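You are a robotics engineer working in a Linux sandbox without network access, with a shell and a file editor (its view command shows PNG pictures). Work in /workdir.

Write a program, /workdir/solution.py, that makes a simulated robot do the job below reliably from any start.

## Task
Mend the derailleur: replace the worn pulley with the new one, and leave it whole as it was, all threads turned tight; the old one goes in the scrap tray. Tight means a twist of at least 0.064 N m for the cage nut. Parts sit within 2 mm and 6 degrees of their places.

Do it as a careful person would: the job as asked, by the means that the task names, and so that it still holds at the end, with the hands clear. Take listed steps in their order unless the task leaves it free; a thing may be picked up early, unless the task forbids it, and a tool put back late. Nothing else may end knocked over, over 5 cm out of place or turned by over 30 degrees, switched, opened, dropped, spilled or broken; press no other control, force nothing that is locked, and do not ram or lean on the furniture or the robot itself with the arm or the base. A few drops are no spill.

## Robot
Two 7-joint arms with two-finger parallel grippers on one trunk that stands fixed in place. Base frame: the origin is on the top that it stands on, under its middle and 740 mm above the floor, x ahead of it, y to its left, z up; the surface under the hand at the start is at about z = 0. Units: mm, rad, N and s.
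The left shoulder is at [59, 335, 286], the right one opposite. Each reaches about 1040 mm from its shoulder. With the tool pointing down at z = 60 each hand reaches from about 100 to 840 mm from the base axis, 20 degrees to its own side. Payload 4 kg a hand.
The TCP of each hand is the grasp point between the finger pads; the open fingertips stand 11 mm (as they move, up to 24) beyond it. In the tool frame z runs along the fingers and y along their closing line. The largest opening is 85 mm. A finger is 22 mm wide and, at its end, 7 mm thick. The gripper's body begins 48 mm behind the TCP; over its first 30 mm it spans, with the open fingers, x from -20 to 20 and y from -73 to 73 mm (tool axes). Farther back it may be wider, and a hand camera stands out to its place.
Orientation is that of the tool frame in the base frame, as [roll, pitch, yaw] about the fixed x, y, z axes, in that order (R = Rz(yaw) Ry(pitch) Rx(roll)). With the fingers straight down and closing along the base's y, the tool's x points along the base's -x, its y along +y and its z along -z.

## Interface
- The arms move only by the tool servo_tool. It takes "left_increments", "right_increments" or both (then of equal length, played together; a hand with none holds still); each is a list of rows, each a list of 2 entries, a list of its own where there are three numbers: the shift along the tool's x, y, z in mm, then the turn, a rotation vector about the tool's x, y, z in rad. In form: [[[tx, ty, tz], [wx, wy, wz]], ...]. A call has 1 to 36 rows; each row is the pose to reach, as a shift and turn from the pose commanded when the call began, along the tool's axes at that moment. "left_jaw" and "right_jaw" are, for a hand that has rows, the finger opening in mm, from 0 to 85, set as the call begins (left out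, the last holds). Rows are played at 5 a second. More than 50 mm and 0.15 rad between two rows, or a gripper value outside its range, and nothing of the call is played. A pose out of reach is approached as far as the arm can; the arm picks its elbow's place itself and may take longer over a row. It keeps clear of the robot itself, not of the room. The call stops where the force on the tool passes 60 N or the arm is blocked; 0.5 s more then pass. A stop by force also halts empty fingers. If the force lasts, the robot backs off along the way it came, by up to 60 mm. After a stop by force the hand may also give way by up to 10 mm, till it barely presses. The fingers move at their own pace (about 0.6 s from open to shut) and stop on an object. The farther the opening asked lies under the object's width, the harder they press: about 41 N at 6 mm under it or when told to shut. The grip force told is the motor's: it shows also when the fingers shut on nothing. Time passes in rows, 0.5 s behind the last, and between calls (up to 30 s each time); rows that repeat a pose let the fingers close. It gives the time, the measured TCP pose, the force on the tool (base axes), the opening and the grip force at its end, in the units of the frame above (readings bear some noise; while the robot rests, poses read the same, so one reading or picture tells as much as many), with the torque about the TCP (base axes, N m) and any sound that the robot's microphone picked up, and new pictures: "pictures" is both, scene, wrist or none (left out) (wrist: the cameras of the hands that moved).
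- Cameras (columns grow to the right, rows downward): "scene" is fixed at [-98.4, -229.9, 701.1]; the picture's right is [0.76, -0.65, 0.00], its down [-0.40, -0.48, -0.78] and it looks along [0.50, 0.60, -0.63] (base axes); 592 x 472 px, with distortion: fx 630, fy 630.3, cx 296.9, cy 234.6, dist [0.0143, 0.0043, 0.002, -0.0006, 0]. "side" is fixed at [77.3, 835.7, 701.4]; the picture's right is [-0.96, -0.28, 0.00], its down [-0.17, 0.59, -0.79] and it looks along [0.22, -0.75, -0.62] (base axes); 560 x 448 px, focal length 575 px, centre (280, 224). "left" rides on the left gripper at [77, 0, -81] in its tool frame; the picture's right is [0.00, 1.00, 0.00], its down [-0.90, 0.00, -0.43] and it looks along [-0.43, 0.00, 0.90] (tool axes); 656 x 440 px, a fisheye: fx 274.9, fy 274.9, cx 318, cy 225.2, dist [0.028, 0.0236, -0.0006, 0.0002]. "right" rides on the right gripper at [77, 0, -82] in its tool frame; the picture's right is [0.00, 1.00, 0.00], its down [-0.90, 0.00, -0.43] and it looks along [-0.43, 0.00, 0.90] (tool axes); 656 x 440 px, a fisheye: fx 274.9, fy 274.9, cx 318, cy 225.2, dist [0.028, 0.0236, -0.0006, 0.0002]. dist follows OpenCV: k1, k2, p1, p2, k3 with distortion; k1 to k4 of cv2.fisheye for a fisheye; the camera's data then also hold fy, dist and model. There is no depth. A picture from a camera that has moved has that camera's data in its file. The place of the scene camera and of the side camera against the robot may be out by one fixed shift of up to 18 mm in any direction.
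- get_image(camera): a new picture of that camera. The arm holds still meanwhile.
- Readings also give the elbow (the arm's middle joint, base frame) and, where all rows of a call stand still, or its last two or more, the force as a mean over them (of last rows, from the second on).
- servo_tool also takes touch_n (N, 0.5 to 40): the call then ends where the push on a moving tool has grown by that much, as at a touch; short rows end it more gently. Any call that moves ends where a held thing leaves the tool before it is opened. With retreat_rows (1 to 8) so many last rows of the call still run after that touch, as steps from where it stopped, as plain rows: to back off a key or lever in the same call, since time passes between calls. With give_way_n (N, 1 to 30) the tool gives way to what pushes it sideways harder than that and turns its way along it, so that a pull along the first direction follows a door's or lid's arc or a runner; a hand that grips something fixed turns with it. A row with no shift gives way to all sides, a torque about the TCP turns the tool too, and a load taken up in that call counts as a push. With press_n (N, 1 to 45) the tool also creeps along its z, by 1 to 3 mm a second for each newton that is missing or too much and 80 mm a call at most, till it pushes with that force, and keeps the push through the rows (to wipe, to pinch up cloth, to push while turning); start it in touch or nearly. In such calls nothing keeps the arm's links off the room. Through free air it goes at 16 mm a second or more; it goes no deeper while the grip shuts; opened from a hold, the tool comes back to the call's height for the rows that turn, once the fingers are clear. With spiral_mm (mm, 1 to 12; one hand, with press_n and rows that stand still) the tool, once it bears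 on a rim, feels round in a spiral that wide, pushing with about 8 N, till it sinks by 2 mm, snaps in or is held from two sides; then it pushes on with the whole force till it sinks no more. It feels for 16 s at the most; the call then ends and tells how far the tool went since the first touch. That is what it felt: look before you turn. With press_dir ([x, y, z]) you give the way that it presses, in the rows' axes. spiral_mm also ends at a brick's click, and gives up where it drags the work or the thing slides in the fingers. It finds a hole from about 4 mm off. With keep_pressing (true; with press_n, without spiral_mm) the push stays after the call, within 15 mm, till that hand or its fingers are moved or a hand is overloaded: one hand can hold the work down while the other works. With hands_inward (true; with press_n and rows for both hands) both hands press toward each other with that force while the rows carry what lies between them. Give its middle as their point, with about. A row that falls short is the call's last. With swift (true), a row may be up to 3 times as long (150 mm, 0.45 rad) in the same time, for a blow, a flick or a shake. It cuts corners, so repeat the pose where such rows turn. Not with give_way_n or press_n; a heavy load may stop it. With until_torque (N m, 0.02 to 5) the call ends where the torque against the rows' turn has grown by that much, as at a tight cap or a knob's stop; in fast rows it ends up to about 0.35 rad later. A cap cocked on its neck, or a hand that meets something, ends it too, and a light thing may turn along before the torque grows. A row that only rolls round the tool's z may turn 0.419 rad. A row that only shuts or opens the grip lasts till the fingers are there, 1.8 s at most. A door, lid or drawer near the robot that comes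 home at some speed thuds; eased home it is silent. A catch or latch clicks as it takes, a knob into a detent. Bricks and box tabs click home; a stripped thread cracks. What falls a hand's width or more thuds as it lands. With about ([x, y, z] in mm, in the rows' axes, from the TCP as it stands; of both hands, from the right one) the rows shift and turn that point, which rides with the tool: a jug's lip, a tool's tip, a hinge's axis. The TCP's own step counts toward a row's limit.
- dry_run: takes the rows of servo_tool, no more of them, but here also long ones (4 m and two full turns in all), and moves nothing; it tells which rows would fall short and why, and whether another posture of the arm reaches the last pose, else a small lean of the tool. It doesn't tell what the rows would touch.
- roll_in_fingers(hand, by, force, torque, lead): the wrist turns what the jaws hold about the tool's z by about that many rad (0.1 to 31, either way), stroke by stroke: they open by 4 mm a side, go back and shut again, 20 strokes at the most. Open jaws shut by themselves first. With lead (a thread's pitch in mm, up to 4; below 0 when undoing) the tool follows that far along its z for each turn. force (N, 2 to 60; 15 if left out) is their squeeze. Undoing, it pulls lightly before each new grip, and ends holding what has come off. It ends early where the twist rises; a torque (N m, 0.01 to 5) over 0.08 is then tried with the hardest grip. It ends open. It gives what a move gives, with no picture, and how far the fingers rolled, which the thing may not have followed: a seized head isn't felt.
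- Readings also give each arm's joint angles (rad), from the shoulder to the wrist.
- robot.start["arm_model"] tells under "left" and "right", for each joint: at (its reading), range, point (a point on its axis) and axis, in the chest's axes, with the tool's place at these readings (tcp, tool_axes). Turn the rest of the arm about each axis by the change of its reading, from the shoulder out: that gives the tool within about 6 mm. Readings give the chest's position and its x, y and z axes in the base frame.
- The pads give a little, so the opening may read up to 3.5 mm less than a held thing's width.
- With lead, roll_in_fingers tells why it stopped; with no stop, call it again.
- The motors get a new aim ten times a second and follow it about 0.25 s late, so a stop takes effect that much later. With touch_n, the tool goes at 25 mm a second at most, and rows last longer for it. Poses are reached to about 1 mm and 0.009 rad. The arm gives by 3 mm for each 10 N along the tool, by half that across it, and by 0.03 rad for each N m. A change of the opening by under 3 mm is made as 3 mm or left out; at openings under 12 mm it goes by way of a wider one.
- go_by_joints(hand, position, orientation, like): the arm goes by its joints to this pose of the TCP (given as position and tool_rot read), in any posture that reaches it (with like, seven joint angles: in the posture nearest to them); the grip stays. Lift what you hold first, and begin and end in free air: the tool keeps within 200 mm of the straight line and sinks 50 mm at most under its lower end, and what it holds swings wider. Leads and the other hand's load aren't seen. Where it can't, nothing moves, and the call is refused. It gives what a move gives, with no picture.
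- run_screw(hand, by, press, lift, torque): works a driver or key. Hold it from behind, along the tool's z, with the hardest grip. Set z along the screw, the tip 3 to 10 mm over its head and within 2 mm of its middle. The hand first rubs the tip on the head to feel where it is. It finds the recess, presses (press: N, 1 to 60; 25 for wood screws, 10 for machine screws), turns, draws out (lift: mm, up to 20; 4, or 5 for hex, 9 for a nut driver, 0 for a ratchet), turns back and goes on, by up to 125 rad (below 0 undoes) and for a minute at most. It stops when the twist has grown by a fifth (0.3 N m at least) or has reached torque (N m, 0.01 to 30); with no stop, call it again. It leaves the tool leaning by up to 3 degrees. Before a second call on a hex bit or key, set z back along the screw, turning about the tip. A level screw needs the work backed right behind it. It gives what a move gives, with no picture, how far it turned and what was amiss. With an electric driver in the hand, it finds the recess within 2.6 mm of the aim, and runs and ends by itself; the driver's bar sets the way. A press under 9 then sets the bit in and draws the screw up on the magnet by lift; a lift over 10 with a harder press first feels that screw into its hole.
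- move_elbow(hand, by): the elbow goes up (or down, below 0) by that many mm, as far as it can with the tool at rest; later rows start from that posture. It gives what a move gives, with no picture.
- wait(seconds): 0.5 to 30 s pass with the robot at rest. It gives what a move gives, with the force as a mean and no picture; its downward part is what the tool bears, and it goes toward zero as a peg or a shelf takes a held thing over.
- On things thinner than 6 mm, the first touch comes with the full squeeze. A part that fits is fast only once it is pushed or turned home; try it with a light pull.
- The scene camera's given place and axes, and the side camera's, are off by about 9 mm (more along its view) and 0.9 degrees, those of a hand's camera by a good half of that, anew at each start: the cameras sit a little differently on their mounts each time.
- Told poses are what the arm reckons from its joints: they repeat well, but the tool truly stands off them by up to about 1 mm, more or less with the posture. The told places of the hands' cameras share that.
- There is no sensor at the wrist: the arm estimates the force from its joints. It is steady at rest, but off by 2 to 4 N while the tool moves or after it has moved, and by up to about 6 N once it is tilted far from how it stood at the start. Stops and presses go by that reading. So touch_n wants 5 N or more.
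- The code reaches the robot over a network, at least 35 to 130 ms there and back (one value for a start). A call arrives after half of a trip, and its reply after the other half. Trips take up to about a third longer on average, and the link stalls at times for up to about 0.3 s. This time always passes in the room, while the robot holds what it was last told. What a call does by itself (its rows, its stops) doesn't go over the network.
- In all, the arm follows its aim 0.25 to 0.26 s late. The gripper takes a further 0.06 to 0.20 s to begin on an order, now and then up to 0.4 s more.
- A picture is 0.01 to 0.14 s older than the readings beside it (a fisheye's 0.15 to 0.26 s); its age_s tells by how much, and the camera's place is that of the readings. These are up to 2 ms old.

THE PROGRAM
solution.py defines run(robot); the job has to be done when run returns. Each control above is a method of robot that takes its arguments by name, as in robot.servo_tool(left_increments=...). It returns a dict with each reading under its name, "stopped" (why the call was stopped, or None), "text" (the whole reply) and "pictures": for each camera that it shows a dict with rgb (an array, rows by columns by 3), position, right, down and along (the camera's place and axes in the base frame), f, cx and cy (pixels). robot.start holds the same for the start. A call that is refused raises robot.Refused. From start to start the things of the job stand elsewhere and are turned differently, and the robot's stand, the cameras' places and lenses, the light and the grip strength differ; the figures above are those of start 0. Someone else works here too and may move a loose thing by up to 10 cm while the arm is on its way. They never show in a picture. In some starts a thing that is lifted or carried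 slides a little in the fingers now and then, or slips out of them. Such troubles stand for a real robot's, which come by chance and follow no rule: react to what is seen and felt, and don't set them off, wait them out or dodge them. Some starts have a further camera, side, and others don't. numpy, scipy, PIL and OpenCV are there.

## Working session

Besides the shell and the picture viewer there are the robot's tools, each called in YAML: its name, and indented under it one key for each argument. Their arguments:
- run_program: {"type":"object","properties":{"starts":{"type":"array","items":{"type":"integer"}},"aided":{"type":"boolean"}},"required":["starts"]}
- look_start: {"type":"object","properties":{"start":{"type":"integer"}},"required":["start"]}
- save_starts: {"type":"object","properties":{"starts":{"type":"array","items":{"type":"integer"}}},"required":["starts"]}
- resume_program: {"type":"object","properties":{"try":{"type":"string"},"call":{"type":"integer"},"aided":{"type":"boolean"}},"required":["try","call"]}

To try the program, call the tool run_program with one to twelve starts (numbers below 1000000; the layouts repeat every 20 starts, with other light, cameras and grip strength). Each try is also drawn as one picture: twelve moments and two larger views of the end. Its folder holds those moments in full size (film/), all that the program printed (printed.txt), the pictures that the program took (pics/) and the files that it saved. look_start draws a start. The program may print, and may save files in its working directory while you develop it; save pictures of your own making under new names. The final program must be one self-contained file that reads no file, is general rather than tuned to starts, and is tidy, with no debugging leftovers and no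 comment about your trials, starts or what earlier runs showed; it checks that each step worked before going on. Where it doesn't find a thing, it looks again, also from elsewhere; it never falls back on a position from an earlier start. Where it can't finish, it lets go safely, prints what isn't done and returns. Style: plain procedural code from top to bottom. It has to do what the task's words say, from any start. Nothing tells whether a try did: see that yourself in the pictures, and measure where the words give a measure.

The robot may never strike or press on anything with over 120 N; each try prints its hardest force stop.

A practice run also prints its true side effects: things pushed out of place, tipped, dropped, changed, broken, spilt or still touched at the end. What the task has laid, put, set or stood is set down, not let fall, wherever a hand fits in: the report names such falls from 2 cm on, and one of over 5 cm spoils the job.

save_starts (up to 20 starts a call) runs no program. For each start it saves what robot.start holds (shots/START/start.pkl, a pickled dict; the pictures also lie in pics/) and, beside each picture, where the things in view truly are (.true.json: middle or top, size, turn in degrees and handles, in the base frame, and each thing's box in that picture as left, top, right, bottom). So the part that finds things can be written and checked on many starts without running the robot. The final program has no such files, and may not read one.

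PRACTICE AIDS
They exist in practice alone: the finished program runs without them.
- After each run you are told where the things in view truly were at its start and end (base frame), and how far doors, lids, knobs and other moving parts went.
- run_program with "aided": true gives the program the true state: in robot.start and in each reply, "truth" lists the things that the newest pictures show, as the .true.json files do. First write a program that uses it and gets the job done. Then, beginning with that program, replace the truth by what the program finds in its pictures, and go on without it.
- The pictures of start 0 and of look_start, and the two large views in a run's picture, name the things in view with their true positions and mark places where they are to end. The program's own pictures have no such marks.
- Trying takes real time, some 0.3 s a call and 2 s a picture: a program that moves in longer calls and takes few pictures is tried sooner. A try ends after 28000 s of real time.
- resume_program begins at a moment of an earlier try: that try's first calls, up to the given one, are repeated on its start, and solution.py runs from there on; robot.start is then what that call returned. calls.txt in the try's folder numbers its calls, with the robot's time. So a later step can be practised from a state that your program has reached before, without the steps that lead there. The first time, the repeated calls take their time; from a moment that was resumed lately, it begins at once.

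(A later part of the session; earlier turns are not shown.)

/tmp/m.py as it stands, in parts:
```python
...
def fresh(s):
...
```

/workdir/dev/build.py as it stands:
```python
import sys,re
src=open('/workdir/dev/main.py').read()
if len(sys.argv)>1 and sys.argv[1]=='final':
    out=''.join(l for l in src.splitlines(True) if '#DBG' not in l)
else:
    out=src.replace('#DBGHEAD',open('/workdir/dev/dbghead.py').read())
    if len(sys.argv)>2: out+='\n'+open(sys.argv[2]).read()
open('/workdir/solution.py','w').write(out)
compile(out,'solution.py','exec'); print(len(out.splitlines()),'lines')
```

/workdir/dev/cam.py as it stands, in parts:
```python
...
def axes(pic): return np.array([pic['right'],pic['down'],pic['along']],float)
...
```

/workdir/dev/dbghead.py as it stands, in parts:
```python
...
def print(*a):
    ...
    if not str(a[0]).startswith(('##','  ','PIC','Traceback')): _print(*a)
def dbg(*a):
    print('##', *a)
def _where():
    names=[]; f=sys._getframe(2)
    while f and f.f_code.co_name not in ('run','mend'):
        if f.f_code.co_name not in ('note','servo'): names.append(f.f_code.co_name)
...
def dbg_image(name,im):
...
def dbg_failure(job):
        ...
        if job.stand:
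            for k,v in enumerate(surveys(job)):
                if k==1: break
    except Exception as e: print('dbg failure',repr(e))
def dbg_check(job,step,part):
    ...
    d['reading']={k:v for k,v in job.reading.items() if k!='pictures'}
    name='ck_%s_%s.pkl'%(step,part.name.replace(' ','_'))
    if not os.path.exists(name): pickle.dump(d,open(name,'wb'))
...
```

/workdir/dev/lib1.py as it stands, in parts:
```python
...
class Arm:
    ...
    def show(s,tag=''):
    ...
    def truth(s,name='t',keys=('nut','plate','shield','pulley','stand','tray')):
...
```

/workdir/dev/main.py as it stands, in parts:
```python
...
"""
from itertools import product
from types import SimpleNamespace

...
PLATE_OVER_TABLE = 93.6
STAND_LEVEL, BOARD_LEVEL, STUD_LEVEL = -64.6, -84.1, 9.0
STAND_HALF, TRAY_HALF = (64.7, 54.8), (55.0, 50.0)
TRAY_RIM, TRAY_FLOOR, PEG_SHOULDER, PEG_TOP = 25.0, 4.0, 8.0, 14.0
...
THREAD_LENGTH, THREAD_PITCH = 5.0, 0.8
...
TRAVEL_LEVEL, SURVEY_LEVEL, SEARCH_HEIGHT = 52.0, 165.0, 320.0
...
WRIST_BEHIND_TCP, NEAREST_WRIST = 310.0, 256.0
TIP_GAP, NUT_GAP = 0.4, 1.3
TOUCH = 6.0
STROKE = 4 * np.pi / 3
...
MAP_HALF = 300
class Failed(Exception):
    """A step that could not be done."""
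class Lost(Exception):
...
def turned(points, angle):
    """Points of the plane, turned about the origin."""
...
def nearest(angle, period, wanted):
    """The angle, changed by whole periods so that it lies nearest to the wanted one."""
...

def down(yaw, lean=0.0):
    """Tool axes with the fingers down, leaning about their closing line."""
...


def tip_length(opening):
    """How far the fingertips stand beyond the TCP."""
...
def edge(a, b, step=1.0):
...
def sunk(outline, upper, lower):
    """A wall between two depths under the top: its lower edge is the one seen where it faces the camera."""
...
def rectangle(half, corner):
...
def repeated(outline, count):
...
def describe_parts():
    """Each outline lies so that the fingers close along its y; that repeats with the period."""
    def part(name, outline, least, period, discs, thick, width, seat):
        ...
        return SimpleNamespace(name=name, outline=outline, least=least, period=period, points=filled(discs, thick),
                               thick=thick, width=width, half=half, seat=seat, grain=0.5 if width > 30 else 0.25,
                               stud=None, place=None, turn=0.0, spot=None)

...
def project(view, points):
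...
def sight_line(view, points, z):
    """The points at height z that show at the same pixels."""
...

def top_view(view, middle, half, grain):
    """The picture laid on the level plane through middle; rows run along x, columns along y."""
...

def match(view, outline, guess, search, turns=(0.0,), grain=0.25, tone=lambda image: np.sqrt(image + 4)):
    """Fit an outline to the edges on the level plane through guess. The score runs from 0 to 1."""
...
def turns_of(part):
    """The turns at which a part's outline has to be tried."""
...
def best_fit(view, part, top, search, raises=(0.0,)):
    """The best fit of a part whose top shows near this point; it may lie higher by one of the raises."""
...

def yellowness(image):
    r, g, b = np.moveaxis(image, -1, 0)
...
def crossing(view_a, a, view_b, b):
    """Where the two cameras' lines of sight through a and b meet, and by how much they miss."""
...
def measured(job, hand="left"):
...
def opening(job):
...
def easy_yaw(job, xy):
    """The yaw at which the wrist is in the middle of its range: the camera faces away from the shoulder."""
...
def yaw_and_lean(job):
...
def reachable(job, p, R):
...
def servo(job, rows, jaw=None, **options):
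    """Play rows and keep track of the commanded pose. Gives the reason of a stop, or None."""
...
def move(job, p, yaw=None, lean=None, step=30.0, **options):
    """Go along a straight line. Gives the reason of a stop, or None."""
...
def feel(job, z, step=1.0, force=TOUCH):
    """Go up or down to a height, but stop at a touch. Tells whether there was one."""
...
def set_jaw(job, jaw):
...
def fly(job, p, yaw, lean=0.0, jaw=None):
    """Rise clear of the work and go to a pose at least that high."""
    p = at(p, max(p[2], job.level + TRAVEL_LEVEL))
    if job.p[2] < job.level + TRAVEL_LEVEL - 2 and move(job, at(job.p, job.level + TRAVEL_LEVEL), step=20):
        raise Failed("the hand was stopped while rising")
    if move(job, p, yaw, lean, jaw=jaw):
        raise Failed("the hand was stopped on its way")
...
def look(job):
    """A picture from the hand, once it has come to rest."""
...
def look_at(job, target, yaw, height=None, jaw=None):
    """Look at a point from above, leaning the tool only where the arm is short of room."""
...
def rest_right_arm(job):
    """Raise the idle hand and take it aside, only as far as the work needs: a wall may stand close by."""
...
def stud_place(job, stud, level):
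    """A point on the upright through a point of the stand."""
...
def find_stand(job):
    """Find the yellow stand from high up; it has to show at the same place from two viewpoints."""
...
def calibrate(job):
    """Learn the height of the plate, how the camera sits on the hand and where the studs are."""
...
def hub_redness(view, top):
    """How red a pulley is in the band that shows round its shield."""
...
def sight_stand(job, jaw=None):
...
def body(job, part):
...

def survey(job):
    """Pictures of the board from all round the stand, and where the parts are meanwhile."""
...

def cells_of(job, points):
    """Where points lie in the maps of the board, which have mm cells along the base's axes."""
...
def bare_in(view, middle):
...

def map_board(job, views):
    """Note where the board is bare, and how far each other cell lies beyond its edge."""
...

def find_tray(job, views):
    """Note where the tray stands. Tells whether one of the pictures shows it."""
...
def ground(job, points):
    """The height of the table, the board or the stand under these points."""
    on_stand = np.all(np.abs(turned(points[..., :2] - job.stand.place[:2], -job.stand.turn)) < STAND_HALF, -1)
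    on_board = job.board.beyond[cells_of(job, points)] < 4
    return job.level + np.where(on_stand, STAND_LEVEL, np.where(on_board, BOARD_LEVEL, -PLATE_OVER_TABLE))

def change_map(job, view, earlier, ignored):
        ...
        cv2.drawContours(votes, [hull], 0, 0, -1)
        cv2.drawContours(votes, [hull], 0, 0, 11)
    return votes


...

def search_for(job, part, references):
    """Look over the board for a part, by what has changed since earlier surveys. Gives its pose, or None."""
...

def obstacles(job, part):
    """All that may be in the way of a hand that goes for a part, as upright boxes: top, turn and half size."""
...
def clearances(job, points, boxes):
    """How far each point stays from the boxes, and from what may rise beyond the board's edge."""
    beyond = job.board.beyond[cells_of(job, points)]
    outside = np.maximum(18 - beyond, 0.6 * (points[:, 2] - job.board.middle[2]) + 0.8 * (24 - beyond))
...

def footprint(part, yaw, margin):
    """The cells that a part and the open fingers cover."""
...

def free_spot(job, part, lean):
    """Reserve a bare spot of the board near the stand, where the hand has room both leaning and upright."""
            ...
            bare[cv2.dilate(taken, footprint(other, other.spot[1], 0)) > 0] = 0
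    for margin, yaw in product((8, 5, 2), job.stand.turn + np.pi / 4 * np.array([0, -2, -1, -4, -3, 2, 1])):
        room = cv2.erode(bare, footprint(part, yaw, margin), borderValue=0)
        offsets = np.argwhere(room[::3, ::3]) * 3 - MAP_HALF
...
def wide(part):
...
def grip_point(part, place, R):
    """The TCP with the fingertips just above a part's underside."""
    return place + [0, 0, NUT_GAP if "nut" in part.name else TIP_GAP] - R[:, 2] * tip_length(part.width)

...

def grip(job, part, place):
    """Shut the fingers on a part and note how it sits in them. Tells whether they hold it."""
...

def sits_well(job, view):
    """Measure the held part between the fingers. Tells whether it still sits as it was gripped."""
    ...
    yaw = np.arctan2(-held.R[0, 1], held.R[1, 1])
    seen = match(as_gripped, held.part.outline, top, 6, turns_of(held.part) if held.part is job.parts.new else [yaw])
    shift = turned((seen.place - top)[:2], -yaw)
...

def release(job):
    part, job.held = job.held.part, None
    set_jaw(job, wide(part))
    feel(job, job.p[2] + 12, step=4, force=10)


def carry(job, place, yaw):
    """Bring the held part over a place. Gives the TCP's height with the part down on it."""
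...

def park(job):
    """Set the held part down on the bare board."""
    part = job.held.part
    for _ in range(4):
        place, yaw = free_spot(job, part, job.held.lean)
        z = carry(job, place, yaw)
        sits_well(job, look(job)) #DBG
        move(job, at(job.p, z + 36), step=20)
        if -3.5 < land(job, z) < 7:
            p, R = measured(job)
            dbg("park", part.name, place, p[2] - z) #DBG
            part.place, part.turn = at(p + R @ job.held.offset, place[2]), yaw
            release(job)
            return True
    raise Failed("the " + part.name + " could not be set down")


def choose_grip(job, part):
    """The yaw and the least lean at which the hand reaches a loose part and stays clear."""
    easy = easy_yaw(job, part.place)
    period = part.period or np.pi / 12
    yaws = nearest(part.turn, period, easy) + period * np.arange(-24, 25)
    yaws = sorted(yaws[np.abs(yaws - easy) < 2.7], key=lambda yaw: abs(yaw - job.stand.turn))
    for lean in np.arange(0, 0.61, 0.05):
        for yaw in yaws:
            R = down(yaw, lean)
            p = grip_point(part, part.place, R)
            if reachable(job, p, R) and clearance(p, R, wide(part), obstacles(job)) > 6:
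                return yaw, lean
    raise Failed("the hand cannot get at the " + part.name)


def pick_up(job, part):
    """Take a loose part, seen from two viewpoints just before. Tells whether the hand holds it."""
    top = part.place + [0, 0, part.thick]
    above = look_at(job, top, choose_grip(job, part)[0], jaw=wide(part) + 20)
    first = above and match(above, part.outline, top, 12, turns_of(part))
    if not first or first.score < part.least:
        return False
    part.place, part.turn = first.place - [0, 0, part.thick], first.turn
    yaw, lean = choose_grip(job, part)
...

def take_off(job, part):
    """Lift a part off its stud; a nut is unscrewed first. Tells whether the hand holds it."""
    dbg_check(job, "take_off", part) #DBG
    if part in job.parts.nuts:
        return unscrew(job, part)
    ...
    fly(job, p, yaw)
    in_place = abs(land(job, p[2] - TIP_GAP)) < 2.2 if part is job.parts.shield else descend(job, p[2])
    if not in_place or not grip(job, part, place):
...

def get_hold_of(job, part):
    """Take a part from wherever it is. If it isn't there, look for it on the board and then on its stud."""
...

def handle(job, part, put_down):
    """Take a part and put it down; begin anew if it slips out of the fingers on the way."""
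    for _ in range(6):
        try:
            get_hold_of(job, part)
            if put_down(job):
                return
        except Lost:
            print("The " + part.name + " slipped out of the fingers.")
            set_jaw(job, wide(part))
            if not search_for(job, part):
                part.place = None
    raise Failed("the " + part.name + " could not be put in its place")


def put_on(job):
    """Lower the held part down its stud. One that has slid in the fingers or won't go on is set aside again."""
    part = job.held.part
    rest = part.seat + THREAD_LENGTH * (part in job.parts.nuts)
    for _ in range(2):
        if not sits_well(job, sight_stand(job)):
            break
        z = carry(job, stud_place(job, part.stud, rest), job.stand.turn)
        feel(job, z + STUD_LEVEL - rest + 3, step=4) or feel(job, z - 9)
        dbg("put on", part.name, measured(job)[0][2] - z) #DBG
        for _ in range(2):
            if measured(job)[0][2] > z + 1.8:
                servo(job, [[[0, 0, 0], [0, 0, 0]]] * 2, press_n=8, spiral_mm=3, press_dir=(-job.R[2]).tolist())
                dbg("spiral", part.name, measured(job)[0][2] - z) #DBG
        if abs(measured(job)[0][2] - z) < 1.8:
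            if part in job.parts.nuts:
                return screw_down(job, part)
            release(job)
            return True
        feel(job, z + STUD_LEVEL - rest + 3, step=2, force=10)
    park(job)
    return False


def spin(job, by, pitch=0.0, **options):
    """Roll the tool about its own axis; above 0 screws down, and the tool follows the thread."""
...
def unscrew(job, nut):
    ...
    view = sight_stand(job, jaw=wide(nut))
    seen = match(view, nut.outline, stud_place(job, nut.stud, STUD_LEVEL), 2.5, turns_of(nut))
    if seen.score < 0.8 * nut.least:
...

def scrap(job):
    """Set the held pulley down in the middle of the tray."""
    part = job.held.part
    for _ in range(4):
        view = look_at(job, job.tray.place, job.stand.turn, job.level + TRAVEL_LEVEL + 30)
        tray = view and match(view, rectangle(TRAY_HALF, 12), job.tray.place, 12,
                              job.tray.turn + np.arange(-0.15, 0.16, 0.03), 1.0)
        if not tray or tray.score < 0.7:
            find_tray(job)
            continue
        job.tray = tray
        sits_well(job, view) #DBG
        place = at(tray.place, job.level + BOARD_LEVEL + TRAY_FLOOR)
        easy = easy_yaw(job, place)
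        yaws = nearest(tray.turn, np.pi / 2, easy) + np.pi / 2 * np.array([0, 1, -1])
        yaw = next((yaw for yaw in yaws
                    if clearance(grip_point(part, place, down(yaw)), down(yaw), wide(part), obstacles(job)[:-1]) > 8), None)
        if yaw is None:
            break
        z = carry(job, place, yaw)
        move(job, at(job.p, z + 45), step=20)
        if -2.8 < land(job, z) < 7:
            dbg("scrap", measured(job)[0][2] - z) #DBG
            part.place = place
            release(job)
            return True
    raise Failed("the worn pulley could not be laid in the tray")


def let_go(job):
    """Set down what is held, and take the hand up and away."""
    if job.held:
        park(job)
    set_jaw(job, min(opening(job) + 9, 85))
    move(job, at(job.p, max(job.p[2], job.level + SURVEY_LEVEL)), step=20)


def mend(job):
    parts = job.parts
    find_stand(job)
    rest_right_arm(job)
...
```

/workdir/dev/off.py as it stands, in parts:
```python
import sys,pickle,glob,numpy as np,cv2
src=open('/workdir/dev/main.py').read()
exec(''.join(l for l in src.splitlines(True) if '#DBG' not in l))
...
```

```bash
cd /workdir; cat > /tmp/m3.py <<'E'
__name__='x'
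exec(open('/tmp/m.py').read())
def tv(view, middle, half, grain, turn):
    steps = np.arange(-half, half + grain / 2, grain)
    xy=turned(np.stack(np.meshgrid(steps, steps, indexing="ij"),-1),turn)
    pixels = project(view, middle + np.dstack([xy,0*xy[...,0]])).astype(np.float32)
    return cv2.remap(view.picture["rgb"], pixels[..., 0], pixels[..., 1], cv2.INTER_CUBIC).astype(np.float32)
for s in S:
    if s.n not in(0,5): continue
    job=fresh(s); middle=at(job.stand.place,job.level+BOARD_LEVEL)
    out=[]
    for q in range(4):
        G=np.array([ndimage.gaussian_filter(np.log(tv(v,middle,300,1.0,job.stand.turn+q*np.pi/2)+8),(1.5,1.5,0),order=(1,0,0))[380:,180:420] for v in s.before])
        e=np.linalg.norm(np.median(np.median(np.abs(G),0),1),axis=1)
        base=np.median(e[:45]); k=np.argmax(e>max(0.025,2.5*base)); kk=k+e[k:k+6].argmax()
        out.append('%d (%.3f in %.3f pk %.3f)'%(80+kk,base,e[:max(k-6,1)].max(),e[kk]))
    print(s.run,s.n,*out)
E
python3 /tmp/m3.py
```

```text
10 0 220 (0.022 in 0.037 pk 0.067) 130 (0.018 in 0.025 pk 0.184) 82 (0.005 in 0.006 pk 0.008) 159 (0.022 in 0.026 pk 0.160)
10 5 220 (0.021 in 0.041 pk 0.079) 130 (0.019 in 0.025 pk 0.182) 80 (0.007 in 0.010 pk 0.010) 159 (0.023 in 0.027 pk 0.150)
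11 0 220 (0.024 in 0.045 pk 0.096) 130 (0.021 in 0.030 pk 0.225) 80 (0.004 in 0.005 pk 0.005) 159 (0.024 in 0.034 pk 0.189)
11 5 220 (0.028 in 0.051 pk 0.092) 130 (0.021 in 0.030 pk 0.225) 81 (0.005 in 0.006 pk 0.007) 159 (0.024 in 0.032 pk 0.175)
12 0 220 (0.030 in 0.061 pk 0.079) 130 (0.020 in 0.031 pk 0.199) 81 (0.004 in 0.005 pk 0.005) 159 (0.023 in 0.032 pk 0.189)
12 5 220 (0.030 in 0.055 pk 0.083) 130 (0.020 in 0.035 pk 0.203) 81 (0.004 in 0.004 pk 0.004) 158 (0.023 in 0.035 pk 0.181)
21 0 111 (0.023 in 0.030 pk 0.057) 130 (0.019 in 0.026 pk 0.189) 84 (0.004 in 0.004 pk 0.005) 158 (0.021 in 0.030 pk 0.173)
21 5 219 (0.022 in 0.052 pk 0.096) 131 (0.019 in 0.025 pk 0.187) 85 (0.005 in 0.006 pk 0.007) 158 (0.022 in 0.031 pk 0.173)
32 0 113 (0.014 in 0.016 pk 0.051) 130 (0.016 in 0.023 pk 0.144) 84 (0.003 in 0.003 pk 0.003) 161 (0.019 in 0.024 pk 0.125)
32 5 112 (0.019 in 0.024 pk 0.056) 130 (0.017 in 0.023 pk 0.142) 83 (0.005 in 0.004 pk 0.004) 161 (0.019 in 0.024 pk 0.130)
33 0 218 (0.028 in 0.055 pk 0.094) 129 (0.019 in 0.027 pk 0.197) 81 (0.004 in 0.004 pk 0.004) 159 (0.022 in 0.029 pk 0.166)
33 5 218 (0.023 in 0.051 pk 0.088) 129 (0.019 in 0.027 pk 0.200) 84 (0.005 in 0.003 pk 0.004) 159 (0.023 in 0.034 pk 0.167)
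35 0 109 (0.015 in 0.011 pk 0.058) 130 (0.016 in 0.022 pk 0.167) 81 (0.004 in 0.004 pk 0.005) 160 (0.021 in 0.026 pk 0.146)
35 5 222 (0.023 in 0.055 pk 0.074) 130 (0.017 in 0.022 pk 0.163) 80 (0.004 in 0.005 pk 0.005) 160 (0.019 in 0.028 pk 0.144)
```

```bash
cd /workdir; python3 - <<'E'
s=open('/tmp/m3.py').read()
s=s.replace("e=np.linalg.norm(np.median(np.median(np.abs(G),0),1),axis=1)","lo,hi=np.percentile(G,[30,70],axis=2); e=np.sort(np.linalg.norm(np.clip(0,lo,hi),axis=2),0)[-2]")
s=s.replace("max(0.025,2.5*base)","0.025").replace("%d (%.3f in %.3f pk %.3f)'%(80+kk,base,","%d (in %.3f pk %.3f)'%(80+kk,")
open('/tmp/m3.py','w').write(s)
E
python3 /tmp/m3.py
```

```text
10 0 218 (in 0.010 pk 0.049) 130 (in 0.005 pk 0.177) 217 (in 0.005 pk 0.094) 159 (in 0.009 pk 0.151)
10 5 218 (in 0.010 pk 0.054) 130 (in 0.003 pk 0.176) 216 (in 0.007 pk 0.041) 159 (in 0.003 pk 0.144)
11 0 219 (in 0.014 pk 0.027) 130 (in 0.005 pk 0.219) 219 (in 0.002 pk 0.226) 159 (in 0.009 pk 0.178)
11 5 219 (in 0.015 pk 0.030) 131 (in 0.001 pk 0.207) 219 (in 0.002 pk 0.213) 159 (in 0.006 pk 0.164)
12 0 218 (in 0.011 pk 0.028) 130 (in 0.007 pk 0.194) 218 (in 0.005 pk 0.116) 159 (in 0.008 pk 0.180)
12 5 217 (in 0.008 pk 0.031) 130 (in 0.008 pk 0.192) 218 (in 0.006 pk 0.062) 158 (in 0.012 pk 0.173)
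21 0 241 (in 0.021 pk 0.178) 130 (in 0.002 pk 0.180) 219 (in 0.003 pk 0.193) 158 (in 0.007 pk 0.166)
21 5 241 (in 0.020 pk 0.178) 131 (in 0.002 pk 0.177) 220 (in 0.003 pk 0.191) 158 (in 0.004 pk 0.166)
32 0 225 (in 0.007 pk 0.030) 130 (in 0.008 pk 0.152) 217 (in 0.003 pk 0.121) 161 (in 0.001 pk 0.126)
32 5 225 (in 0.008 pk 0.030) 129 (in 0.015 pk 0.130) 217 (in 0.003 pk 0.127) 161 (in 0.002 pk 0.131)
33 0 217 (in 0.010 pk 0.039) 129 (in 0.005 pk 0.189) 219 (in 0.002 pk 0.176) 159 (in 0.006 pk 0.161)
33 5 216 (in 0.008 pk 0.028) 129 (in 0.007 pk 0.192) 220 (in 0.002 pk 0.191) 160 (in 0.005 pk 0.162)
35 0 224 (in 0.008 pk 0.057) 130 (in 0.007 pk 0.169) 218 (in 0.002 pk 0.132) 159 (in 0.002 pk 0.139)
35 5 223 (in 0.009 pk 0.057) 130 (in 0.012 pk 0.166) 218 (in 0.002 pk 0.132) 160 (in 0.007 pk 0.148)
```

```bash
cd /workdir; cat > /tmp/ed.py <<'E'
s=open('/workdir/dev/main.py').read()
def between(a,b,new):
    global s
    i=s.index(a); j=s.index(b,i) if b else len(s)
    s=s[:i]+new+s[j:]
def rep(a,b):
    global s
    assert s.count(a)==1,(a,s.count(a))
    s=s.replace(a,b)
def done(): open('/workdir/dev/main.py','w').write(s)
E
cat > /tmp/edit2.py <<'E'
exec(open('/tmp/ed.py').read())
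between("def top_view(view,","def match(",'''def top_view(view, middle, half, grain, turn=0.0):
    """The picture laid on the level plane through middle; unturned, rows run along x and columns along y."""
    steps = np.arange(-half, half + grain / 2, grain)
    xy = turned(np.stack(np.meshgrid(steps, steps, indexing="ij"), -1), turn)
    pixels = project(view, middle + np.dstack([xy, 0 * xy[..., 0]])).astype(np.float32)
    return cv2.remap(view.picture["rgb"], pixels[..., 0], pixels[..., 1], cv2.INTER_CUBIC).astype(np.float32)


''')
rep('''def down(yaw,''','''def beside(points, middle, turn, half):
    """How far points lie beside a level rectangle, seen from above; below 0 within it."""
    return (np.abs(turned(points[..., :2] - middle[:2], -turn)) - half).max(-1)


def down(yaw,''')
between("def map_board(job, views):","def find_tray(",'''def board_edge(views, middle, turn):
    """How far the board reaches from the stand one way: to the first long straight edge that two pictures show."""
    strengths = []
    for view in views:
        image = np.log(top_view(view, middle, MAP_HALF, 1.0, turn)[MAP_HALF + 75:, MAP_HALF - 120:MAP_HALF + 120] + 8)
        low, high = np.percentile(ndimage.gaussian_filter(image, (1.5, 1.5, 0), order=(1, 0, 0)), [35, 65], axis=1)
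        strengths.append(np.linalg.norm(np.clip(0, low, high), axis=1))
    return 76 + np.argmax(np.r_[np.sort(strengths, 0)[-2], 1] > 0.025)


def map_board(job, views):
    """Note the board's outline, and the cells in which it is bare."""
    middle, turn = at(job.stand.place, job.level + BOARD_LEVEL), job.stand.turn
    ahead, back = np.array([board_edge(views, middle, turn + k * np.pi / 2) for k in range(4)]).reshape(2, 2)
    outline = middle + at(turned((ahead - back) / 2, turn), 0), turn, (ahead + back) / 2
    cells = np.moveaxis(np.indices((2 * MAP_HALF + 1,) * 2), 0, -1) - MAP_HALF + middle[:2]
    bare = (np.sum([bare_in(view, middle) for view in views], 0) >= 2) & (beside(cells, *outline) < 0)
    job.board = SimpleNamespace(middle=middle, outline=outline, bare=bare)
    dbg_image("board", top_view(views[-1], middle, MAP_HALF, 1.0) * (0.4 + 0.6 * bare)[..., None]) #DBG
    dbg("board", ahead, back) #DBG


''')
between("    on_stand = np.all(np.abs(turned(points","    return job.level + np.where(on_stand",'''    on_stand = beside(points, job.stand.place, job.stand.turn, STAND_HALF) < 0
    on_board = beside(points, *job.board.outline) < 0
''')
between("    beyond = job.board.beyond[cells_of(job, points)]","def footprint(",'''    beyond = beside(points, *job.board.outline)
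    outside = np.maximum(18 - beyond, 0.6 * (points[:, 2] - job.board.middle[2]) + 0.8 * (24 - beyond))
    return np.min([outside] + [np.maximum(beside(points, *box), points[:, 2] - box[0][2]) for box in boxes], 0)


''')
done()
E
python3 /tmp/edit2.py; cat > /tmp/m4.py <<'E'
__name__='x'
exec(open('/tmp/m.py').read())
import sys
sel=[int(c) for c in sys.argv[1]]
E=[]; OUT={}
for s in S:
    job=fresh(s); part=job.parts.all[s.n]
    if s.run=='12' and s.n in(2,3): continue
    map_board(job,s.before)
    if s.n==0 and len(sel)==5: print(s.run,job.board.outline[0]-job.board.middle,job.board.outline[2])
    views=[s.after[k] for k in sel]; t=time.time()
    maps=[change_map(job,s.after[k],s.before[k],[body(job,part)]) for k in sel]
    r=fit_pose(job,part,views,maps); T=s.truth; OUT[s.run,s.n]=r
    if r is None: print(s.run,part.name,'nothing',T and T['centre']); continue
    tilt=np.degrees(np.arccos(abs(r.axes[2,2])))
    if T:
        e=r.centre-T['centre']; tt=min(T['tilt'],180-T['tilt']); E.append([*np.abs(e),abs(tilt-tt)*(s.n>1),e[2]])
        if np.abs(e).max()>4 or r.score<.3: print(s.run,part.name,'z%d'%T['centre'][2],'err',e.round(1),'tilt %d/%d'%(tilt,tt),'sc %.2f'%r.score)
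    elif r.score>0.02: print(s.run,part.name,'no truth',(r.centre-at(job.stand.place,0)).round(),'sc %.2f'%r.score)
print('median',np.median(E,0),'p80',np.percentile(E,80,axis=0),'t %.1f'%(time.time()-t))
pickle.dump(OUT,open('/tmp/poses%s.pkl'%sys.argv[1],'wb'))
E
(python3 /tmp/m4.py 01234 >/tmp/a1 2>&1 & python3 /tmp/m4.py 1234 > /tmp/a2 2>&1; wait); cat /tmp/a1; echo; cat /tmp/a2
```

```text
10 [-14.5  -0.5   0. ] [217.5 142.5]
11 [-15.    -0.56   0.  ] [218.5 143. ]
11 dust shield no truth [ 169. -319.    9.] sc 0.36
11 worn pulley no truth [ 164. -320.   17.] sc 0.05
11 new pulley z35 err [-2.8 -0.   5.2] tilt 23/0 sc 0.68
12 [-14.5   -0.51   0.  ] [218.5 142.5]
12 second cage nut z103 err [ 158.9 -262.9  -73. ] tilt 35/0 sc 0.18
12 worn pulley z101 err [ 0.9  1.9 -9.6] tilt 35/49 sc 0.70
21 [-14.51  -9.99   0.  ] [228.  142.5]
32 [-15.52  -3.4    0.  ] [219.5 142.5]
32 worn pulley z13 err [-4.2 -3.1  2. ] tilt 5/0 sc 0.79
33 [-15.5   -0.52   0.  ] [217.5 142.5]
33 worn pulley z18 err [ 1.  -3.8  0.5] tilt 14/19 sc 0.20
35 [-15.01  -2.97   0.  ] [219. 143.]
35 dust shield no truth [ 287. -271.   64.] sc 0.04
35 worn pulley z84 err [-4.8 -7.6 -3.5] tilt 26/20 sc 0.55
median [1.2  1.37 1.46 4.06 0.06] p80 [2.42 2.93 2.71 8.48 1.84] t 2.0

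11 dust shield no truth [ 170. -317.    9.] sc 0.55
11 worn pulley no truth [ 165. -312.   19.] sc 0.07
12 second cage nut z103 err [ 187.7 -274.4  -90.3] tilt 38/0 sc 0.11
12 worn pulley z101 err [ 1.8  1.  -6.8] tilt 26/49 sc 0.70
21 first cage nut z14 err [-272.5 -114.9   -8.9] tilt 7/0 sc 0.64
32 worn pulley z13 err [-4.4 -2.2  2.5] tilt 5/0 sc 0.79
33 worn pulley z18 err [ 1.6 -2.8 -3. ] tilt 1/19 sc 0.24
35 worn pulley z84 err [-5.3 -7.  -2.6] tilt 27/20 sc 0.55
median [ 1.03  1.07  2.09  4.51 -0.19] p80 [ 2.31  2.8   3.03 14.32  1.69] t 1.6
```

```bash
cd /workdir; cat > /tmp/edit3.py <<'E'
exec(open('/tmp/ed.py').read())
rep('''        cv2.drawContours(votes, [hull], 0, 0, 11)
''','''        cv2.drawContours(votes, [hull], 0, 0, 11)
    votes[[0, -1]] = votes[:, [0, -1]] = -1
''')
done()
E
python3 /tmp/edit3.py; (python3 /tmp/m4.py 01234 >/tmp/a1 2>&1 & python3 /tmp/m4.py 1234 > /tmp/a2 2>&1; wait); grep -v '^[0-9]* \[' /tmp/a1; echo; cat /tmp/a2
cat > /tmp/m5.py <<'E'
__name__='x'
exec(open('/tmp/m.py').read())
PO=pickle.load(open('/tmp/poses01234.pkl','rb'))
side=np.vstack([repeated(np.vstack([sunk(edge((4.4,3.4),(-4.4,3.4)),0,0),sunk(edge((4.4,6.8),(-4.4,6.8)),6,6),edge((4.5,-3.4),(4.5,3.4))]),2)])
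for s in S:
    if s.n>1 or not s.truth: continue
    job=fresh(s); nut=job.parts.nuts[0]; c=np.array(s.truth['centre'],float)+[1.5,-1.5,1]
    out=[]
    for v in s.close:
        a=match(v,nut.outline,c+[0,0,4.5],6,turns_of(nut))
        b=match(v,side,c+[0,0,6],6,np.arange(0,np.pi,0.07))
        e=(b.place if s.truth['tilt']==90 else a.place)-s.truth['centre']
        out.append('up %.2f side %.2f turn %4d e %s'%(a.score,b.score,(np.degrees(b.turn)-s.truth['yaw']+45)%180-45,e[:2].round(1)))
    print(s.run,'%3d'%s.truth['tilt'],' | '.join(out))
E
python3 /tmp/m5.py
```

```text
10 worn pulley z17 err [-0.3 -1.1  4.3] tilt 3/0 sc 0.83
11 new pulley z35 err [-3.2 -0.1  5.1] tilt 23/0 sc 0.67
12 second cage nut z103 err [-0.3 -0.6  2.8] tilt 13/0 sc 0.06
12 worn pulley z101 err [ 1.6  2.4 -9. ] tilt 36/49 sc 0.69
32 worn pulley z13 err [-4.2 -2.7  2.4] tilt 6/0 sc 0.80
33 worn pulley z18 err [ 0.9 -3.7  0.8] tilt 14/19 sc 0.21
35 worn pulley z84 err [-4.7 -6.9 -3.6] tilt 26/20 sc 0.55
median [1.13 1.02 2.15 3.7  0.49] p80 [ 2.06  2.79  3.   11.58  2.19] t 2.0

11 dust shield no truth [268. 208.  20.] sc 0.02
12 second cage nut z103 err [-0.2 -0.4  3.2] tilt 13/0 sc 0.07
12 worn pulley z101 err [ 1.8  1.1 -6.8] tilt 27/49 sc 0.70
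32 worn pulley z13 err [-4.2 -2.5  2.3] tilt 6/0 sc 0.79
33 worn pulley z18 err [ 1.  -3.3 -2.3] tilt 5/19 sc 0.24
35 worn pulley z84 err [-5.3 -7.  -2.3] tilt 27/20 sc 0.55
median [0.85 0.86 1.73 3.98 0.46] p80 [ 1.92  2.54  2.78 13.63  2.04] t 1.5
10  90 up 0.42 side 0.67 turn   88 e [ 0.8 -0.3] | up 0.56 side 0.89 turn   90 e [-0.5 -0.8]
10  90 up 0.47 side 0.82 turn   90 e [-0.5 -0.7] | up 0.67 side 0.88 turn   87 e [-1.  -0.9]
11   0 up 0.80 side 0.54 turn   80 e [0.6 0.3] | up 0.94 side 0.58 turn  -29 e [0.5 0.1]
11  90 up 0.53 side 0.91 turn   90 e [ 0.1 -0.2] | up 0.56 side 0.85 turn   88 e [ 0.4 -0.9]
12 180 up 0.99 side 0.63 turn   59 e [-0.5 -0. ] | up 0.92 side 0.60 turn   24 e [-0.3 -0.2]
12   0 up 0.98 side 0.61 turn   87 e [-0.1  0.4] | up 0.97 side 0.56 turn  -19 e [-0.2  0.3]
21 180 up 0.93 side 0.57 turn   -2 e [0.5 0.1] | up 0.95 side 0.54 turn   61 e [ 0.7 -0.8]
21  90 up 0.44 side 0.83 turn   87 e [0.5 0.3] | up 0.53 side 0.88 turn   88 e [-0.  -0.3]
32   0 up 0.86 side 0.47 turn   52 e [-0.4 -0.9] | up 0.91 side 0.55 turn  -30 e [-1.4  0.9]
32  90 up 0.50 side 0.63 turn   87 e [ 0.4 -1.5] | up 0.51 side 0.78 turn   88 e [-0.8 -0.3]
33   0 up 0.95 side 0.58 turn   57 e [-0.2  0.9] | up 0.96 side 0.58 turn  -40 e [0.4 1.2]
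33   0 up 0.74 side 0.52 turn   84 e [-0.5  0.8] | up 0.92 side 0.49 turn  120 e [-0.5  1.2]
35  90 up 0.52 side 0.69 turn   88 e [ 0.6 -0.5] | up 0.52 side 0.83 turn   89 e [0.6 0.1]
35  90 up 0.51 side 0.75 turn   89 e [ 0.7 -0.8] | up 0.60 side 0.85 turn   88 e [ 0.2 -0.1]
```

```bash
cd /workdir; cat > /tmp/edit4.py <<'E'
exec(open('/tmp/ed.py').read())
rep("from itertools import product\n","from contextlib import suppress\nfrom itertools import product\n")
rep("TIP_GAP, NUT_GAP = 0.4, 1.3\n","THIN_GAP, THICK_GAP = 0.4, 1.3\n")
rep('''thick=thick, width=width, half=half, seat=seat, grain=0.5 if width > 30 else 0.25,
                               stud=None,''','''thick=thick, width=width, half=half, seat=seat, grain=0.5 if width > 30 else 0.25,
                               gap=THICK_GAP if thick > 5 else THIN_GAP, stud=None,''')
rep('''def yellowness(image):''','''def nut_on_its_side(view, top):
    """The fit of a nut that lies on one of its flats, with its bore along the outline's x."""
    half = np.vstack([edge((4.4, 3.4), (-4.4, 3.4)), sunk(edge((4.4, 6.8), (-4.4, 6.8)), 6, 6), edge((4.5, -3.4), (4.5, 3.4))])
    return match(view, repeated(half, 2), top, 6, np.arange(0, np.pi, 0.07))


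def yellowness(image):''')
between("    p = at(p, max(p[2], job.level + TRAVEL_LEVEL))","    if move(job, p, yaw, lean, jaw=jaw):",'''    lowest = job.level + TRAVEL_LEVEL + (job.held.slack if job.held else 0)
    p = at(p, max(p[2], lowest))
    if job.p[2] < lowest - 2 and move(job, at(job.p, lowest), step=20):
        raise Failed("the hand was stopped while rising")
''')
between("def survey(job):","def cells_of(",'''def look_round(job, level=SURVEY_LEVEL):
    """Pictures of the board from all round the stand."""
    views = [look_at(job, stud_place(job, spot, BOARD_LEVEL), job.stand.turn, job.level + level, None if job.held else 85)
             for spot in ((130, 0), (0, -110), (-160, 0), (0, 75), (-40, 0))]
    return [view for view in views if view]


def survey(job):
    """Keep pictures of the board, with the parts' places and a map, to tell later what has changed."""
    views = look_round(job)
    map_board(job, views)
    find_tray(job, views)
    job.surveys.append(SimpleNamespace(views=views, bare=job.board.bare.copy(),
                                       bodies=[body(job, part) for part in job.parts.all]))


''')
between("def search_for(job, part, references):","def obstacles(",'''def search_for(job, part, surveys):
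    """Look over the board for a part, by what has changed since earlier surveys. Gives its pose, or None."""
    views = look_round(job)
    for earlier in surveys:
        ignored = []
        for other, old in zip(job.parts.all, earlier.bodies):
            new = body(job, other)
            ignored += [old] if other is part else [old, new] if np.abs(new - old).max() > 3 else []
        maps = [change_map(job, view, min(earlier.views, key=lambda old: np.linalg.norm(old.eye - view.eye)), ignored)
                for view in views]
        pose = fit_pose(job, part, views, maps)
        dbg("searched", part.name, pose and (pose.centre.round(1), pose.axes[:, 2], pose.score)) #DBG
        if pose and pose.score > 0.1:
            return pose
    return None


''')
between("def free_spot(job, part, lean):","    for margin, yaw in product(",'''def covered_by(job, part, margin):
    """The cells of a part's spot."""
    marked = np.zeros(job.board.bare.shape, np.uint8)
    marked[cells_of(job, part.spot[0])] = 1
    return cv2.dilate(marked, footprint(part, part.spot[1], margin)) > 0


def free_spot(job, part, lean):
    """Reserve a bare spot of the board near the stand, where the hand has room both leaning and upright."""
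    bare, boxes, hand = job.board.bare.copy(), obstacles(job, part), hand_points(part.width + 12)
    if part.spot:
        bare |= covered_by(job, part, 8) & job.surveys[0].bare
    for other in job.parts.all:
        if other is not part and other.spot:
            bare &= ~covered_by(job, other, 0)
''')
rep("room = cv2.erode(bare, footprint","room = cv2.erode(bare.astype(np.uint8), footprint")
rep('place + [0, 0, NUT_GAP if "nut" in part.name else TIP_GAP] - R','place + [0, 0, part.gap] - R')

between("def grip(job, part, place):","def sits_well(",'''def grip(job, part, place, slack=0.0):
    """Shut the fingers on a part and note how it sits in them, give or take slack. Tells whether they hold it."""
    set_jaw(job, 0)
    if abs(opening(job) - part.width) > (0.4 * part.width if slack else 2.5):
        set_jaw(job, max(wide(part), min(opening(job) + 6, 85)))
        return False
    p, R = measured(job)
    job.held = SimpleNamespace(part=part, offset=R.T @ (place - p) * [1, 0, 1], R=R, lean=yaw_and_lean(job)[1],
                               width=opening(job), slack=slack)
    dbg("gripped", part.name, (R.T @ (place - p)).round(2), opening(job)) #DBG
    return True


''')
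rep("if part is job.parts.new else" if False else "turns_of(held.part) if held.part is job.parts.new else [yaw])",
    "turns_of(held.part) if held.part is job.parts.new else [yaw],\n                 held.part.grain)")
between("def release(job):","def carry(",'''def release(job):
    jaw, job.held = max(wide(job.held.part), job.held.width + 6), None
    set_jaw(job, jaw)
    feel(job, job.p[2] + 12, step=4, force=10)


''')
between("def park(job):","def take_off(",'''def park(job):
    """Set the held part down on the bare board."""
    part, slack = job.held.part, job.held.slack
    for _ in range(4):
        place, yaw = free_spot(job, part, job.held.lean)
        z = carry(job, place, yaw)
        move(job, at(job.p, z + 36 + slack), step=20)
        if -3.5 < land(job, z) < 7 + slack:
            p, R = measured(job)
            dbg("park", part.name, place, p[2] - z) #DBG
            part.place, part.turn = at(p + R @ job.held.offset, place[2]), yaw
            release(job)
            return True
        job.board.bare &= ~covered_by(job, part, -5)
        part.spot = None
    raise Failed("the " + part.name + " could not be set down")


def yaws_for(job, place, turn, period):
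    """The yaws within the wrist's range at which the fingers fit a part that is turned so."""
    easy, period = easy_yaw(job, place), period or np.pi / 12
    yaws = nearest(turn, period, easy) + period * np.arange(-12, 13)
    return yaws[np.abs(yaws - easy) < 2.6]


def choose_grip(job, part, place, jaw, grips):
    """The best of some grips that the arm reaches, or None. Each is a yaw, a lean, a shift along the tool's x and a cost."""
    boxes, hand, best, least = obstacles(job, part), hand_points(jaw), None, np.inf
    for yaw, lean, shift, cost in grips:
        R = down(yaw, lean)
        p = grip_point(part, place, R) + shift * R[:, 0]
        if cost < least and reachable(job, p, R):
            points = p + hand @ R.T
            on_pegs = (points[:, 2] < job.board.middle[2] + PEG_TOP) & ~job.board.bare[cells_of(job, points)]
            cost += np.maximum(6 - clearances(job, points, boxes), 0).sum() + 2 * on_pegs.sum()
            if cost < least:
                best, least = SimpleNamespace(p=p, R=R, yaw=yaw, lean=lean), cost
    dbg("grip choice", best and (best.p, best.yaw, best.lean), least) #DBG
    return best


def neat_grip(job, part):
    """How to take a part that lies flat. The tool leans only where the arm is short of room, and never for a nut."""
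    leans = [0.0] if part in job.parts.nuts else np.arange(0, 0.61, 0.05)
    yaws = yaws_for(job, part.place, part.turn, part.period)
    return choose_grip(job, part, part.place, wide(part),
                       [(yaw, lean, 0, 100 * lean + abs(yaw - job.stand.turn)) for lean, yaw in product(leans, yaws)])


def pick_up(job, part):
    """Take a part that lies flat on the board or its peg, seen from two viewpoints. Tells whether the hand holds it."""
    top, way = part.place + [0, 0, part.thick], neat_grip(job, part)
    above = way and look_at(job, top, way.yaw, jaw=wide(part) + 20)
    if not above:
        return False
    lying = job.board.middle[2] + part.thick
    first = best_fit(above, part, sight_line(above, top, lying), 12, (0, PEG_SHOULDER) if part is job.parts.new else (0,))
    if first.score < part.least or part in job.parts.nuts and nut_on_its_side(above, first.place).score > first.score:
        return False
    part.place, part.turn = first.place - [0, 0, part.thick], first.turn
    way = neat_grip(job, part)
    if not way:
        return False
    fly(job, way.p, way.yaw, way.lean)
    move(job, way.p + [0, 0, 42], step=20)
    close = look(job)
    second = match(close, part.outline, first.place, 6, [first.turn], part.grain)
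    top, miss = crossing(above, first.place, close, second.place)
    dbg("crossing", part.name, first.place.round(2), top.round(2), miss, first.score, second.score) #DBG
    raised = top[2] > lying + 4.5
    if second.score < 0.8 * part.least or miss > 1.5 or raised and part is not job.parts.new:
        return False

    place = sight_line(above, first.place, top[2] if raised else lying) - [0, 0, part.thick]
    p = grip_point(part, place, way.R) - (0 if raised else 14 * way.lean) * way.R[:, 0]
    move(job, at(p, job.p[2]), jaw=wide(part))
    corner = tip_length(wide(part)) * np.cos(way.lean) + 11 * np.sin(way.lean)
    felt = land(job, place[2] + corner)
    dbg("ground", felt) #DBG
    if felt > 3.5:
        return False
    if felt > -4.5:
        place[2] += felt
        p[2] = job.p[2] + (part.gap if part.gap > THIN_GAP else 0)
    move(job, at(job.p, p[2]), step=4)
    if not grip(job, part, place):
        return False
    feel(job, job.p[2] + 12, step=3, force=10)
    return True


def fish_out(job, part, pose, tried):
    """Grip a part that lies anyhow, not at a yaw tried before, and lay it flat on the board. Tells whether it did."""
    centre, normal, jaw = pose.centre, pose.axes[:, 2], part.width + 17
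    turn, period, tipped = np.arctan2(pose.axes[1, 0], pose.axes[0, 0]), part.period, False
    view = part in job.parts.nuts and look_at(job, centre, job.stand.turn)
    if view:
        upright, sideways = best_fit(view, part, centre + [0, 0, 4.5], 6), nut_on_its_side(view, centre + [0, 0, 6])
        tipped = sideways.score > upright.score
        seen = sideways if tipped else upright
        centre, normal = at(seen.place, centre[2]), np.array([0, 0, 1])
        turn, period = seen.turn, np.pi if tipped else period

    floor = max([ground(job, centre)] + [box[0][2] for box in obstacles(job, part)
                                         if beside(centre, *box) < 3 and box[0][2] < centre[2] + 3])
    place = at(centre, max(floor, centre[2] - part.thick / 2 - (4, 9, 0)[len(tried) % 3]))
    way = choose_grip(job, part, place, jaw, [
        (yaw, lean, np.clip(shift - 14 * lean, -7.5, 7.5), 30 * abs(down(yaw)[:, 1] @ normal) + abs(shift)
         + 40 * abs(abs(lean) - 0.5 * tipped) + 40 * sum(abs(np.sin(yaw - old)) < 0.35 for old in tried))
        for lean, shift, yaw in product((0, 0.25, -0.25, 0.5, -0.5), (0, 6, -6), yaws_for(job, centre, turn, period))])
    if not way:
        return False
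    tried.append(way.yaw)
    fly(job, way.p, way.yaw, way.lean, jaw)
    tips = tip_length(part.width) * np.cos(way.lean) + 11 * abs(np.sin(way.lean))
    if feel(job, max(way.p[2], floor + tips + THIN_GAP), step=4):
        move(job, job.p + [0, 0, tip_length(part.width) - tip_length(jaw) + THIN_GAP])
    if not grip(job, part, at(centre, job.p[2] - tips), slack=min(part.half, 35)):
        return False

    low = job.p
    if centre[2] < job.level - 35 and beside(centre, job.stand.place, job.stand.turn, (54, 22)) < part.half:
        outward = np.sign(turned(centre[:2] - job.stand.place[:2], -job.stand.turn)) * [0, 20]
        move(job, low + at(turned(outward, job.stand.turn), 4), step=3, touch_n=10)
    if feel(job, job.level + TRAVEL_LEVEL, step=4, force=12):
        move(job, low, step=4, touch_n=10)
        release(job)
        return False
    if tipped:
        job.held.lean = -way.lean
    return park(job)


''')
rep("land(job, p[2] - TIP_GAP)","land(job, p[2] - part.gap)")
between("def get_hold_of(job, part):","def spin(",'''def handle(job, part, put_down):
    """Take a part and put it down. One that slips out, or isn't where it was, is looked for and laid flat first."""
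    survey(job)
    dbg_check(job, put_down.__name__, part) #DBG
    home, pose, tried = part.place, None, []
    for attempt in range(14):
        try:
            if pose:
                known = fish_out(job, part, pose, tried)
            else:
                known = take_off(job, part) if part.place is None else pick_up(job, part)
                if known and put_down(job):
                    return
        except Lost:
            print("The " + part.name + " slipped out of the fingers.")
            known = False
        dbg("attempt", attempt, part.name, "fish" if pose else "take", known, loud=True) #DBG
        if known:
            pose = None
        else:
            set_jaw(job, max(wide(part), opening(job)))
            pose = search_for(job, part, job.surveys[-1:] + job.surveys[:home is not None])
            part.place = None if attempt % 2 else home
    raise Failed("the " + part.name + " could not be put in its place")


def put_on(job):
    """Lower the held part down its stud. One that has slid in the fingers or won't go on is set aside again."""
    part = job.held.part
    is_nut = part in job.parts.nuts
    rest, leeway = (part.seat + THREAD_LENGTH, 1.8) if is_nut else (part.seat, 4.5)
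    for _ in range(2):
        if not sits_well(job, sight_stand(job)):
            break
        z = carry(job, stud_place(job, part.stud, rest), job.stand.turn)
        feel(job, z + STUD_LEVEL - rest + 3, step=4) or feel(job, z - 9)
        dbg("put on", part.name, measured(job)[0][2] - z) #DBG
        for _ in range(2):
            if measured(job)[0][2] > z + 1.8:
                servo(job, [[[0, 0, 0], [0, 0, 0]]] * 2, press_n=8, spiral_mm=3, press_dir=(-job.R[2]).tolist())
                dbg("spiral", part.name, measured(job)[0][2] - z) #DBG
        if abs(measured(job)[0][2] - z) < leeway:
            part.place = part.spot = None
            if is_nut:
                return screw_down(job, part)
            release(job)
            return True
        feel(job, z + STUD_LEVEL - rest + 3, step=2, force=10)
    park(job)
    return False


''')
rep('''    dbg_check(job, "take_off", part) #DBG
''','')
rep("seen = match(view, nut.outline, stud_place(job, nut.stud, STUD_LEVEL), 2.5, turns_of(nut))","seen = best_fit(view, nut, stud_place(job, nut.stud, STUD_LEVEL), 2.5)")
between("def scrap(job):",None,'''def scrap(job):
    """Set the held pulley down in the middle of the tray."""
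    part = job.held.part
    for _ in range(4):
        view = look_at(job, job.tray.place, job.stand.turn, job.level + TRAVEL_LEVEL + 30)
        tray = view and match(view, rectangle(TRAY_HALF, 12), job.tray.place, 12,
                              job.tray.turn + np.arange(-0.15, 0.16, 0.03), 1.0)
        if not tray or tray.score < 0.7:
            find_tray(job, look_round(job))
            continue
        job.tray = tray
        place = at(tray.place, job.level + BOARD_LEVEL + TRAY_FLOOR)
        way = choose_grip(job, part, place, wide(part), [(yaw, job.held.lean, 0, abs(yaw - job.stand.turn))
                                                         for yaw in yaws_for(job, place, tray.turn, np.pi / 2)])
        if not way:
            break
        z = carry(job, place, way.yaw)
        move(job, at(job.p, z + 45), step=20)
        if -4 < land(job, z) < 7:
            dbg("scrap", measured(job)[0][2] - z) #DBG
            part.place, part.spot = place, None
            release(job)
            return True
    raise Failed("the worn pulley could not be laid in the tray")


# ---------------------------------------------------------------- the job

def find_the_work(job):
    """Find the derailleur, the tray and the new pulley, and keep a spot free for the largest part."""
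    find_stand(job)
    rest_right_arm(job)
    calibrate(job)
    for level in (SURVEY_LEVEL, SURVEY_LEVEL - 50, SURVEY_LEVEL + 60):
        views = look_round(job, level)
        if find_tray(job, views) and find_new_pulley(job, views):
            map_board(job, views)
            free_spot(job, job.parts.plate, 0.0)
            return
    raise Failed("the scrap tray or the new pulley was not found")


def inspect(job):
    """A last look: both nuts are on their studs, and the pulley that was changed is red."""
    view, pulley = sight_stand(job, jaw=85), job.parts.new
    for nut in job.parts.nuts:
        if best_fit(view, nut, stud_place(job, nut.stud, STUD_LEVEL), 2.5).score < 0.8 * nut.least:
            raise Failed("the " + nut.name + " is not seen on its stud")
    dbg("redness", hub_redness(view, stud_place(job, pulley.stud, pulley.seat + pulley.thick))) #DBG
    if hub_redness(view, stud_place(job, pulley.stud, pulley.seat + pulley.thick)) < 0.06:
        raise Failed("the new pulley is not seen on its stud")


def let_go(job):
    """Set down what is held, and take the hand up and away."""
    with suppress(Failed, Lost, job.robot.Refused):
        if job.held:
            park(job)
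    with suppress(Lost):
        if job.held:
            feel(job, job.level - PLATE_OVER_TABLE, step=4)
    job.held = None
    set_jaw(job, min(opening(job) + 9, 85))
    move(job, at(job.p, max(job.p[2], job.level + SURVEY_LEVEL)), step=20)


def run(robot):
    parts = describe_parts()
    job = SimpleNamespace(robot=robot, reading=robot.start, parts=parts, mount=np.zeros(6), level=PLATE_OVER_TABLE,
                          shoulder=np.array([59.0, 335.0, 286.0]), stand=None, tray=None, board=None, surveys=[], held=None)
    job.p, job.R = measured(job)
    steps = ([("take off", part, park) for part in (*parts.nuts, parts.plate, parts.shield)]
             + [("scrap", parts.worn, scrap)]
             + [("fit", part, put_on) for part in (parts.new, parts.shield, parts.plate, *parts.nuts)])
    dbg_begin(job, steps) #DBG
    try:
        find_the_work(job)
        while steps:
            handle(job, *steps[0][1:])
            steps.pop(0)
        inspect(job)
        print("The derailleur is mended.")
    except Exception as reason:
        print("Not finished:", repr(reason))
        print("Not done:", ", ".join(verb + " the " + part.name for verb, part, _ in steps) or "the last check")
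        dbg_failure(job) #DBG
    let_go(job)
''')
done()
h=open('/workdir/dev/dbghead.py').read()
h=h.replace('''def dbg(*a):
    print('##', *a)''','''def dbg(*a,loud=False):
    print('>>' if loud else '##', *a)
def dbg_begin(job,steps): pass''')
h=h.replace('''            for k,v in enumerate(surveys(job)):
                if k==1: break''','''            look_at(job,stud_place(job,(0,0),BOARD_LEVEL),job.stand.turn,job.level+SURVEY_LEVEL)''')
h=h.replace("not in ('run','mend')","not in ('run','find_the_work')")
h=h.replace("    name='ck_%s","    d['surveys']=[]\n    name='ck_%s")
open('/workdir/dev/dbghead.py','w').write(h)
E
python3 /tmp/edit4.py && python3 dev/build.py final && python3 dev/names.py; cat dev/names.py | head -20; du -sh runs; df -h /workdir | tail -1
```

```text
1167 lines
unused local rectangle x
unused local rectangle y
unused local blueness g
unused local misfit tops
unused local obstacles side
unused local obstacles x
unused local obstacles y
unused globals ['run']
long lines [240]
import ast,builtins,sys,symtable
src=open(sys.argv[1] if len(sys.argv)>1 else '/workdir/solution.py').read()
top=symtable.symtable(src,'s','exec')
defined={s.get_name() for s in top.get_symbols() if s.is_assigned() or s.is_imported() or s.is_namespace()}|set(dir(builtins))
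used=set()
def walk(t):
    for s in t.get_symbols():
        if s.is_referenced() and (s.is_global() or t is top):
            used.add(s.get_name())
            if s.get_name() not in defined: print('UNDEFINED',t.get_name(),s.get_name())
        if t is not top and s.is_local() and s.is_assigned() and not s.is_referenced() and not s.is_parameter() and s.get_name()!='_' and not t.get_children(): print('unused local',t.get_name(),s.get_name())
    for c in t.get_children(): walk(c)
walk(top)
print('unused globals',[n for n in defined-used-set(dir(builtins))])
print('long lines',[i+1 for i,l in enumerate(src.split('\n')) if len(l)>125][:20])
2.2G	runs
/dev/vda        252G  4.0G   78G   5% /
```

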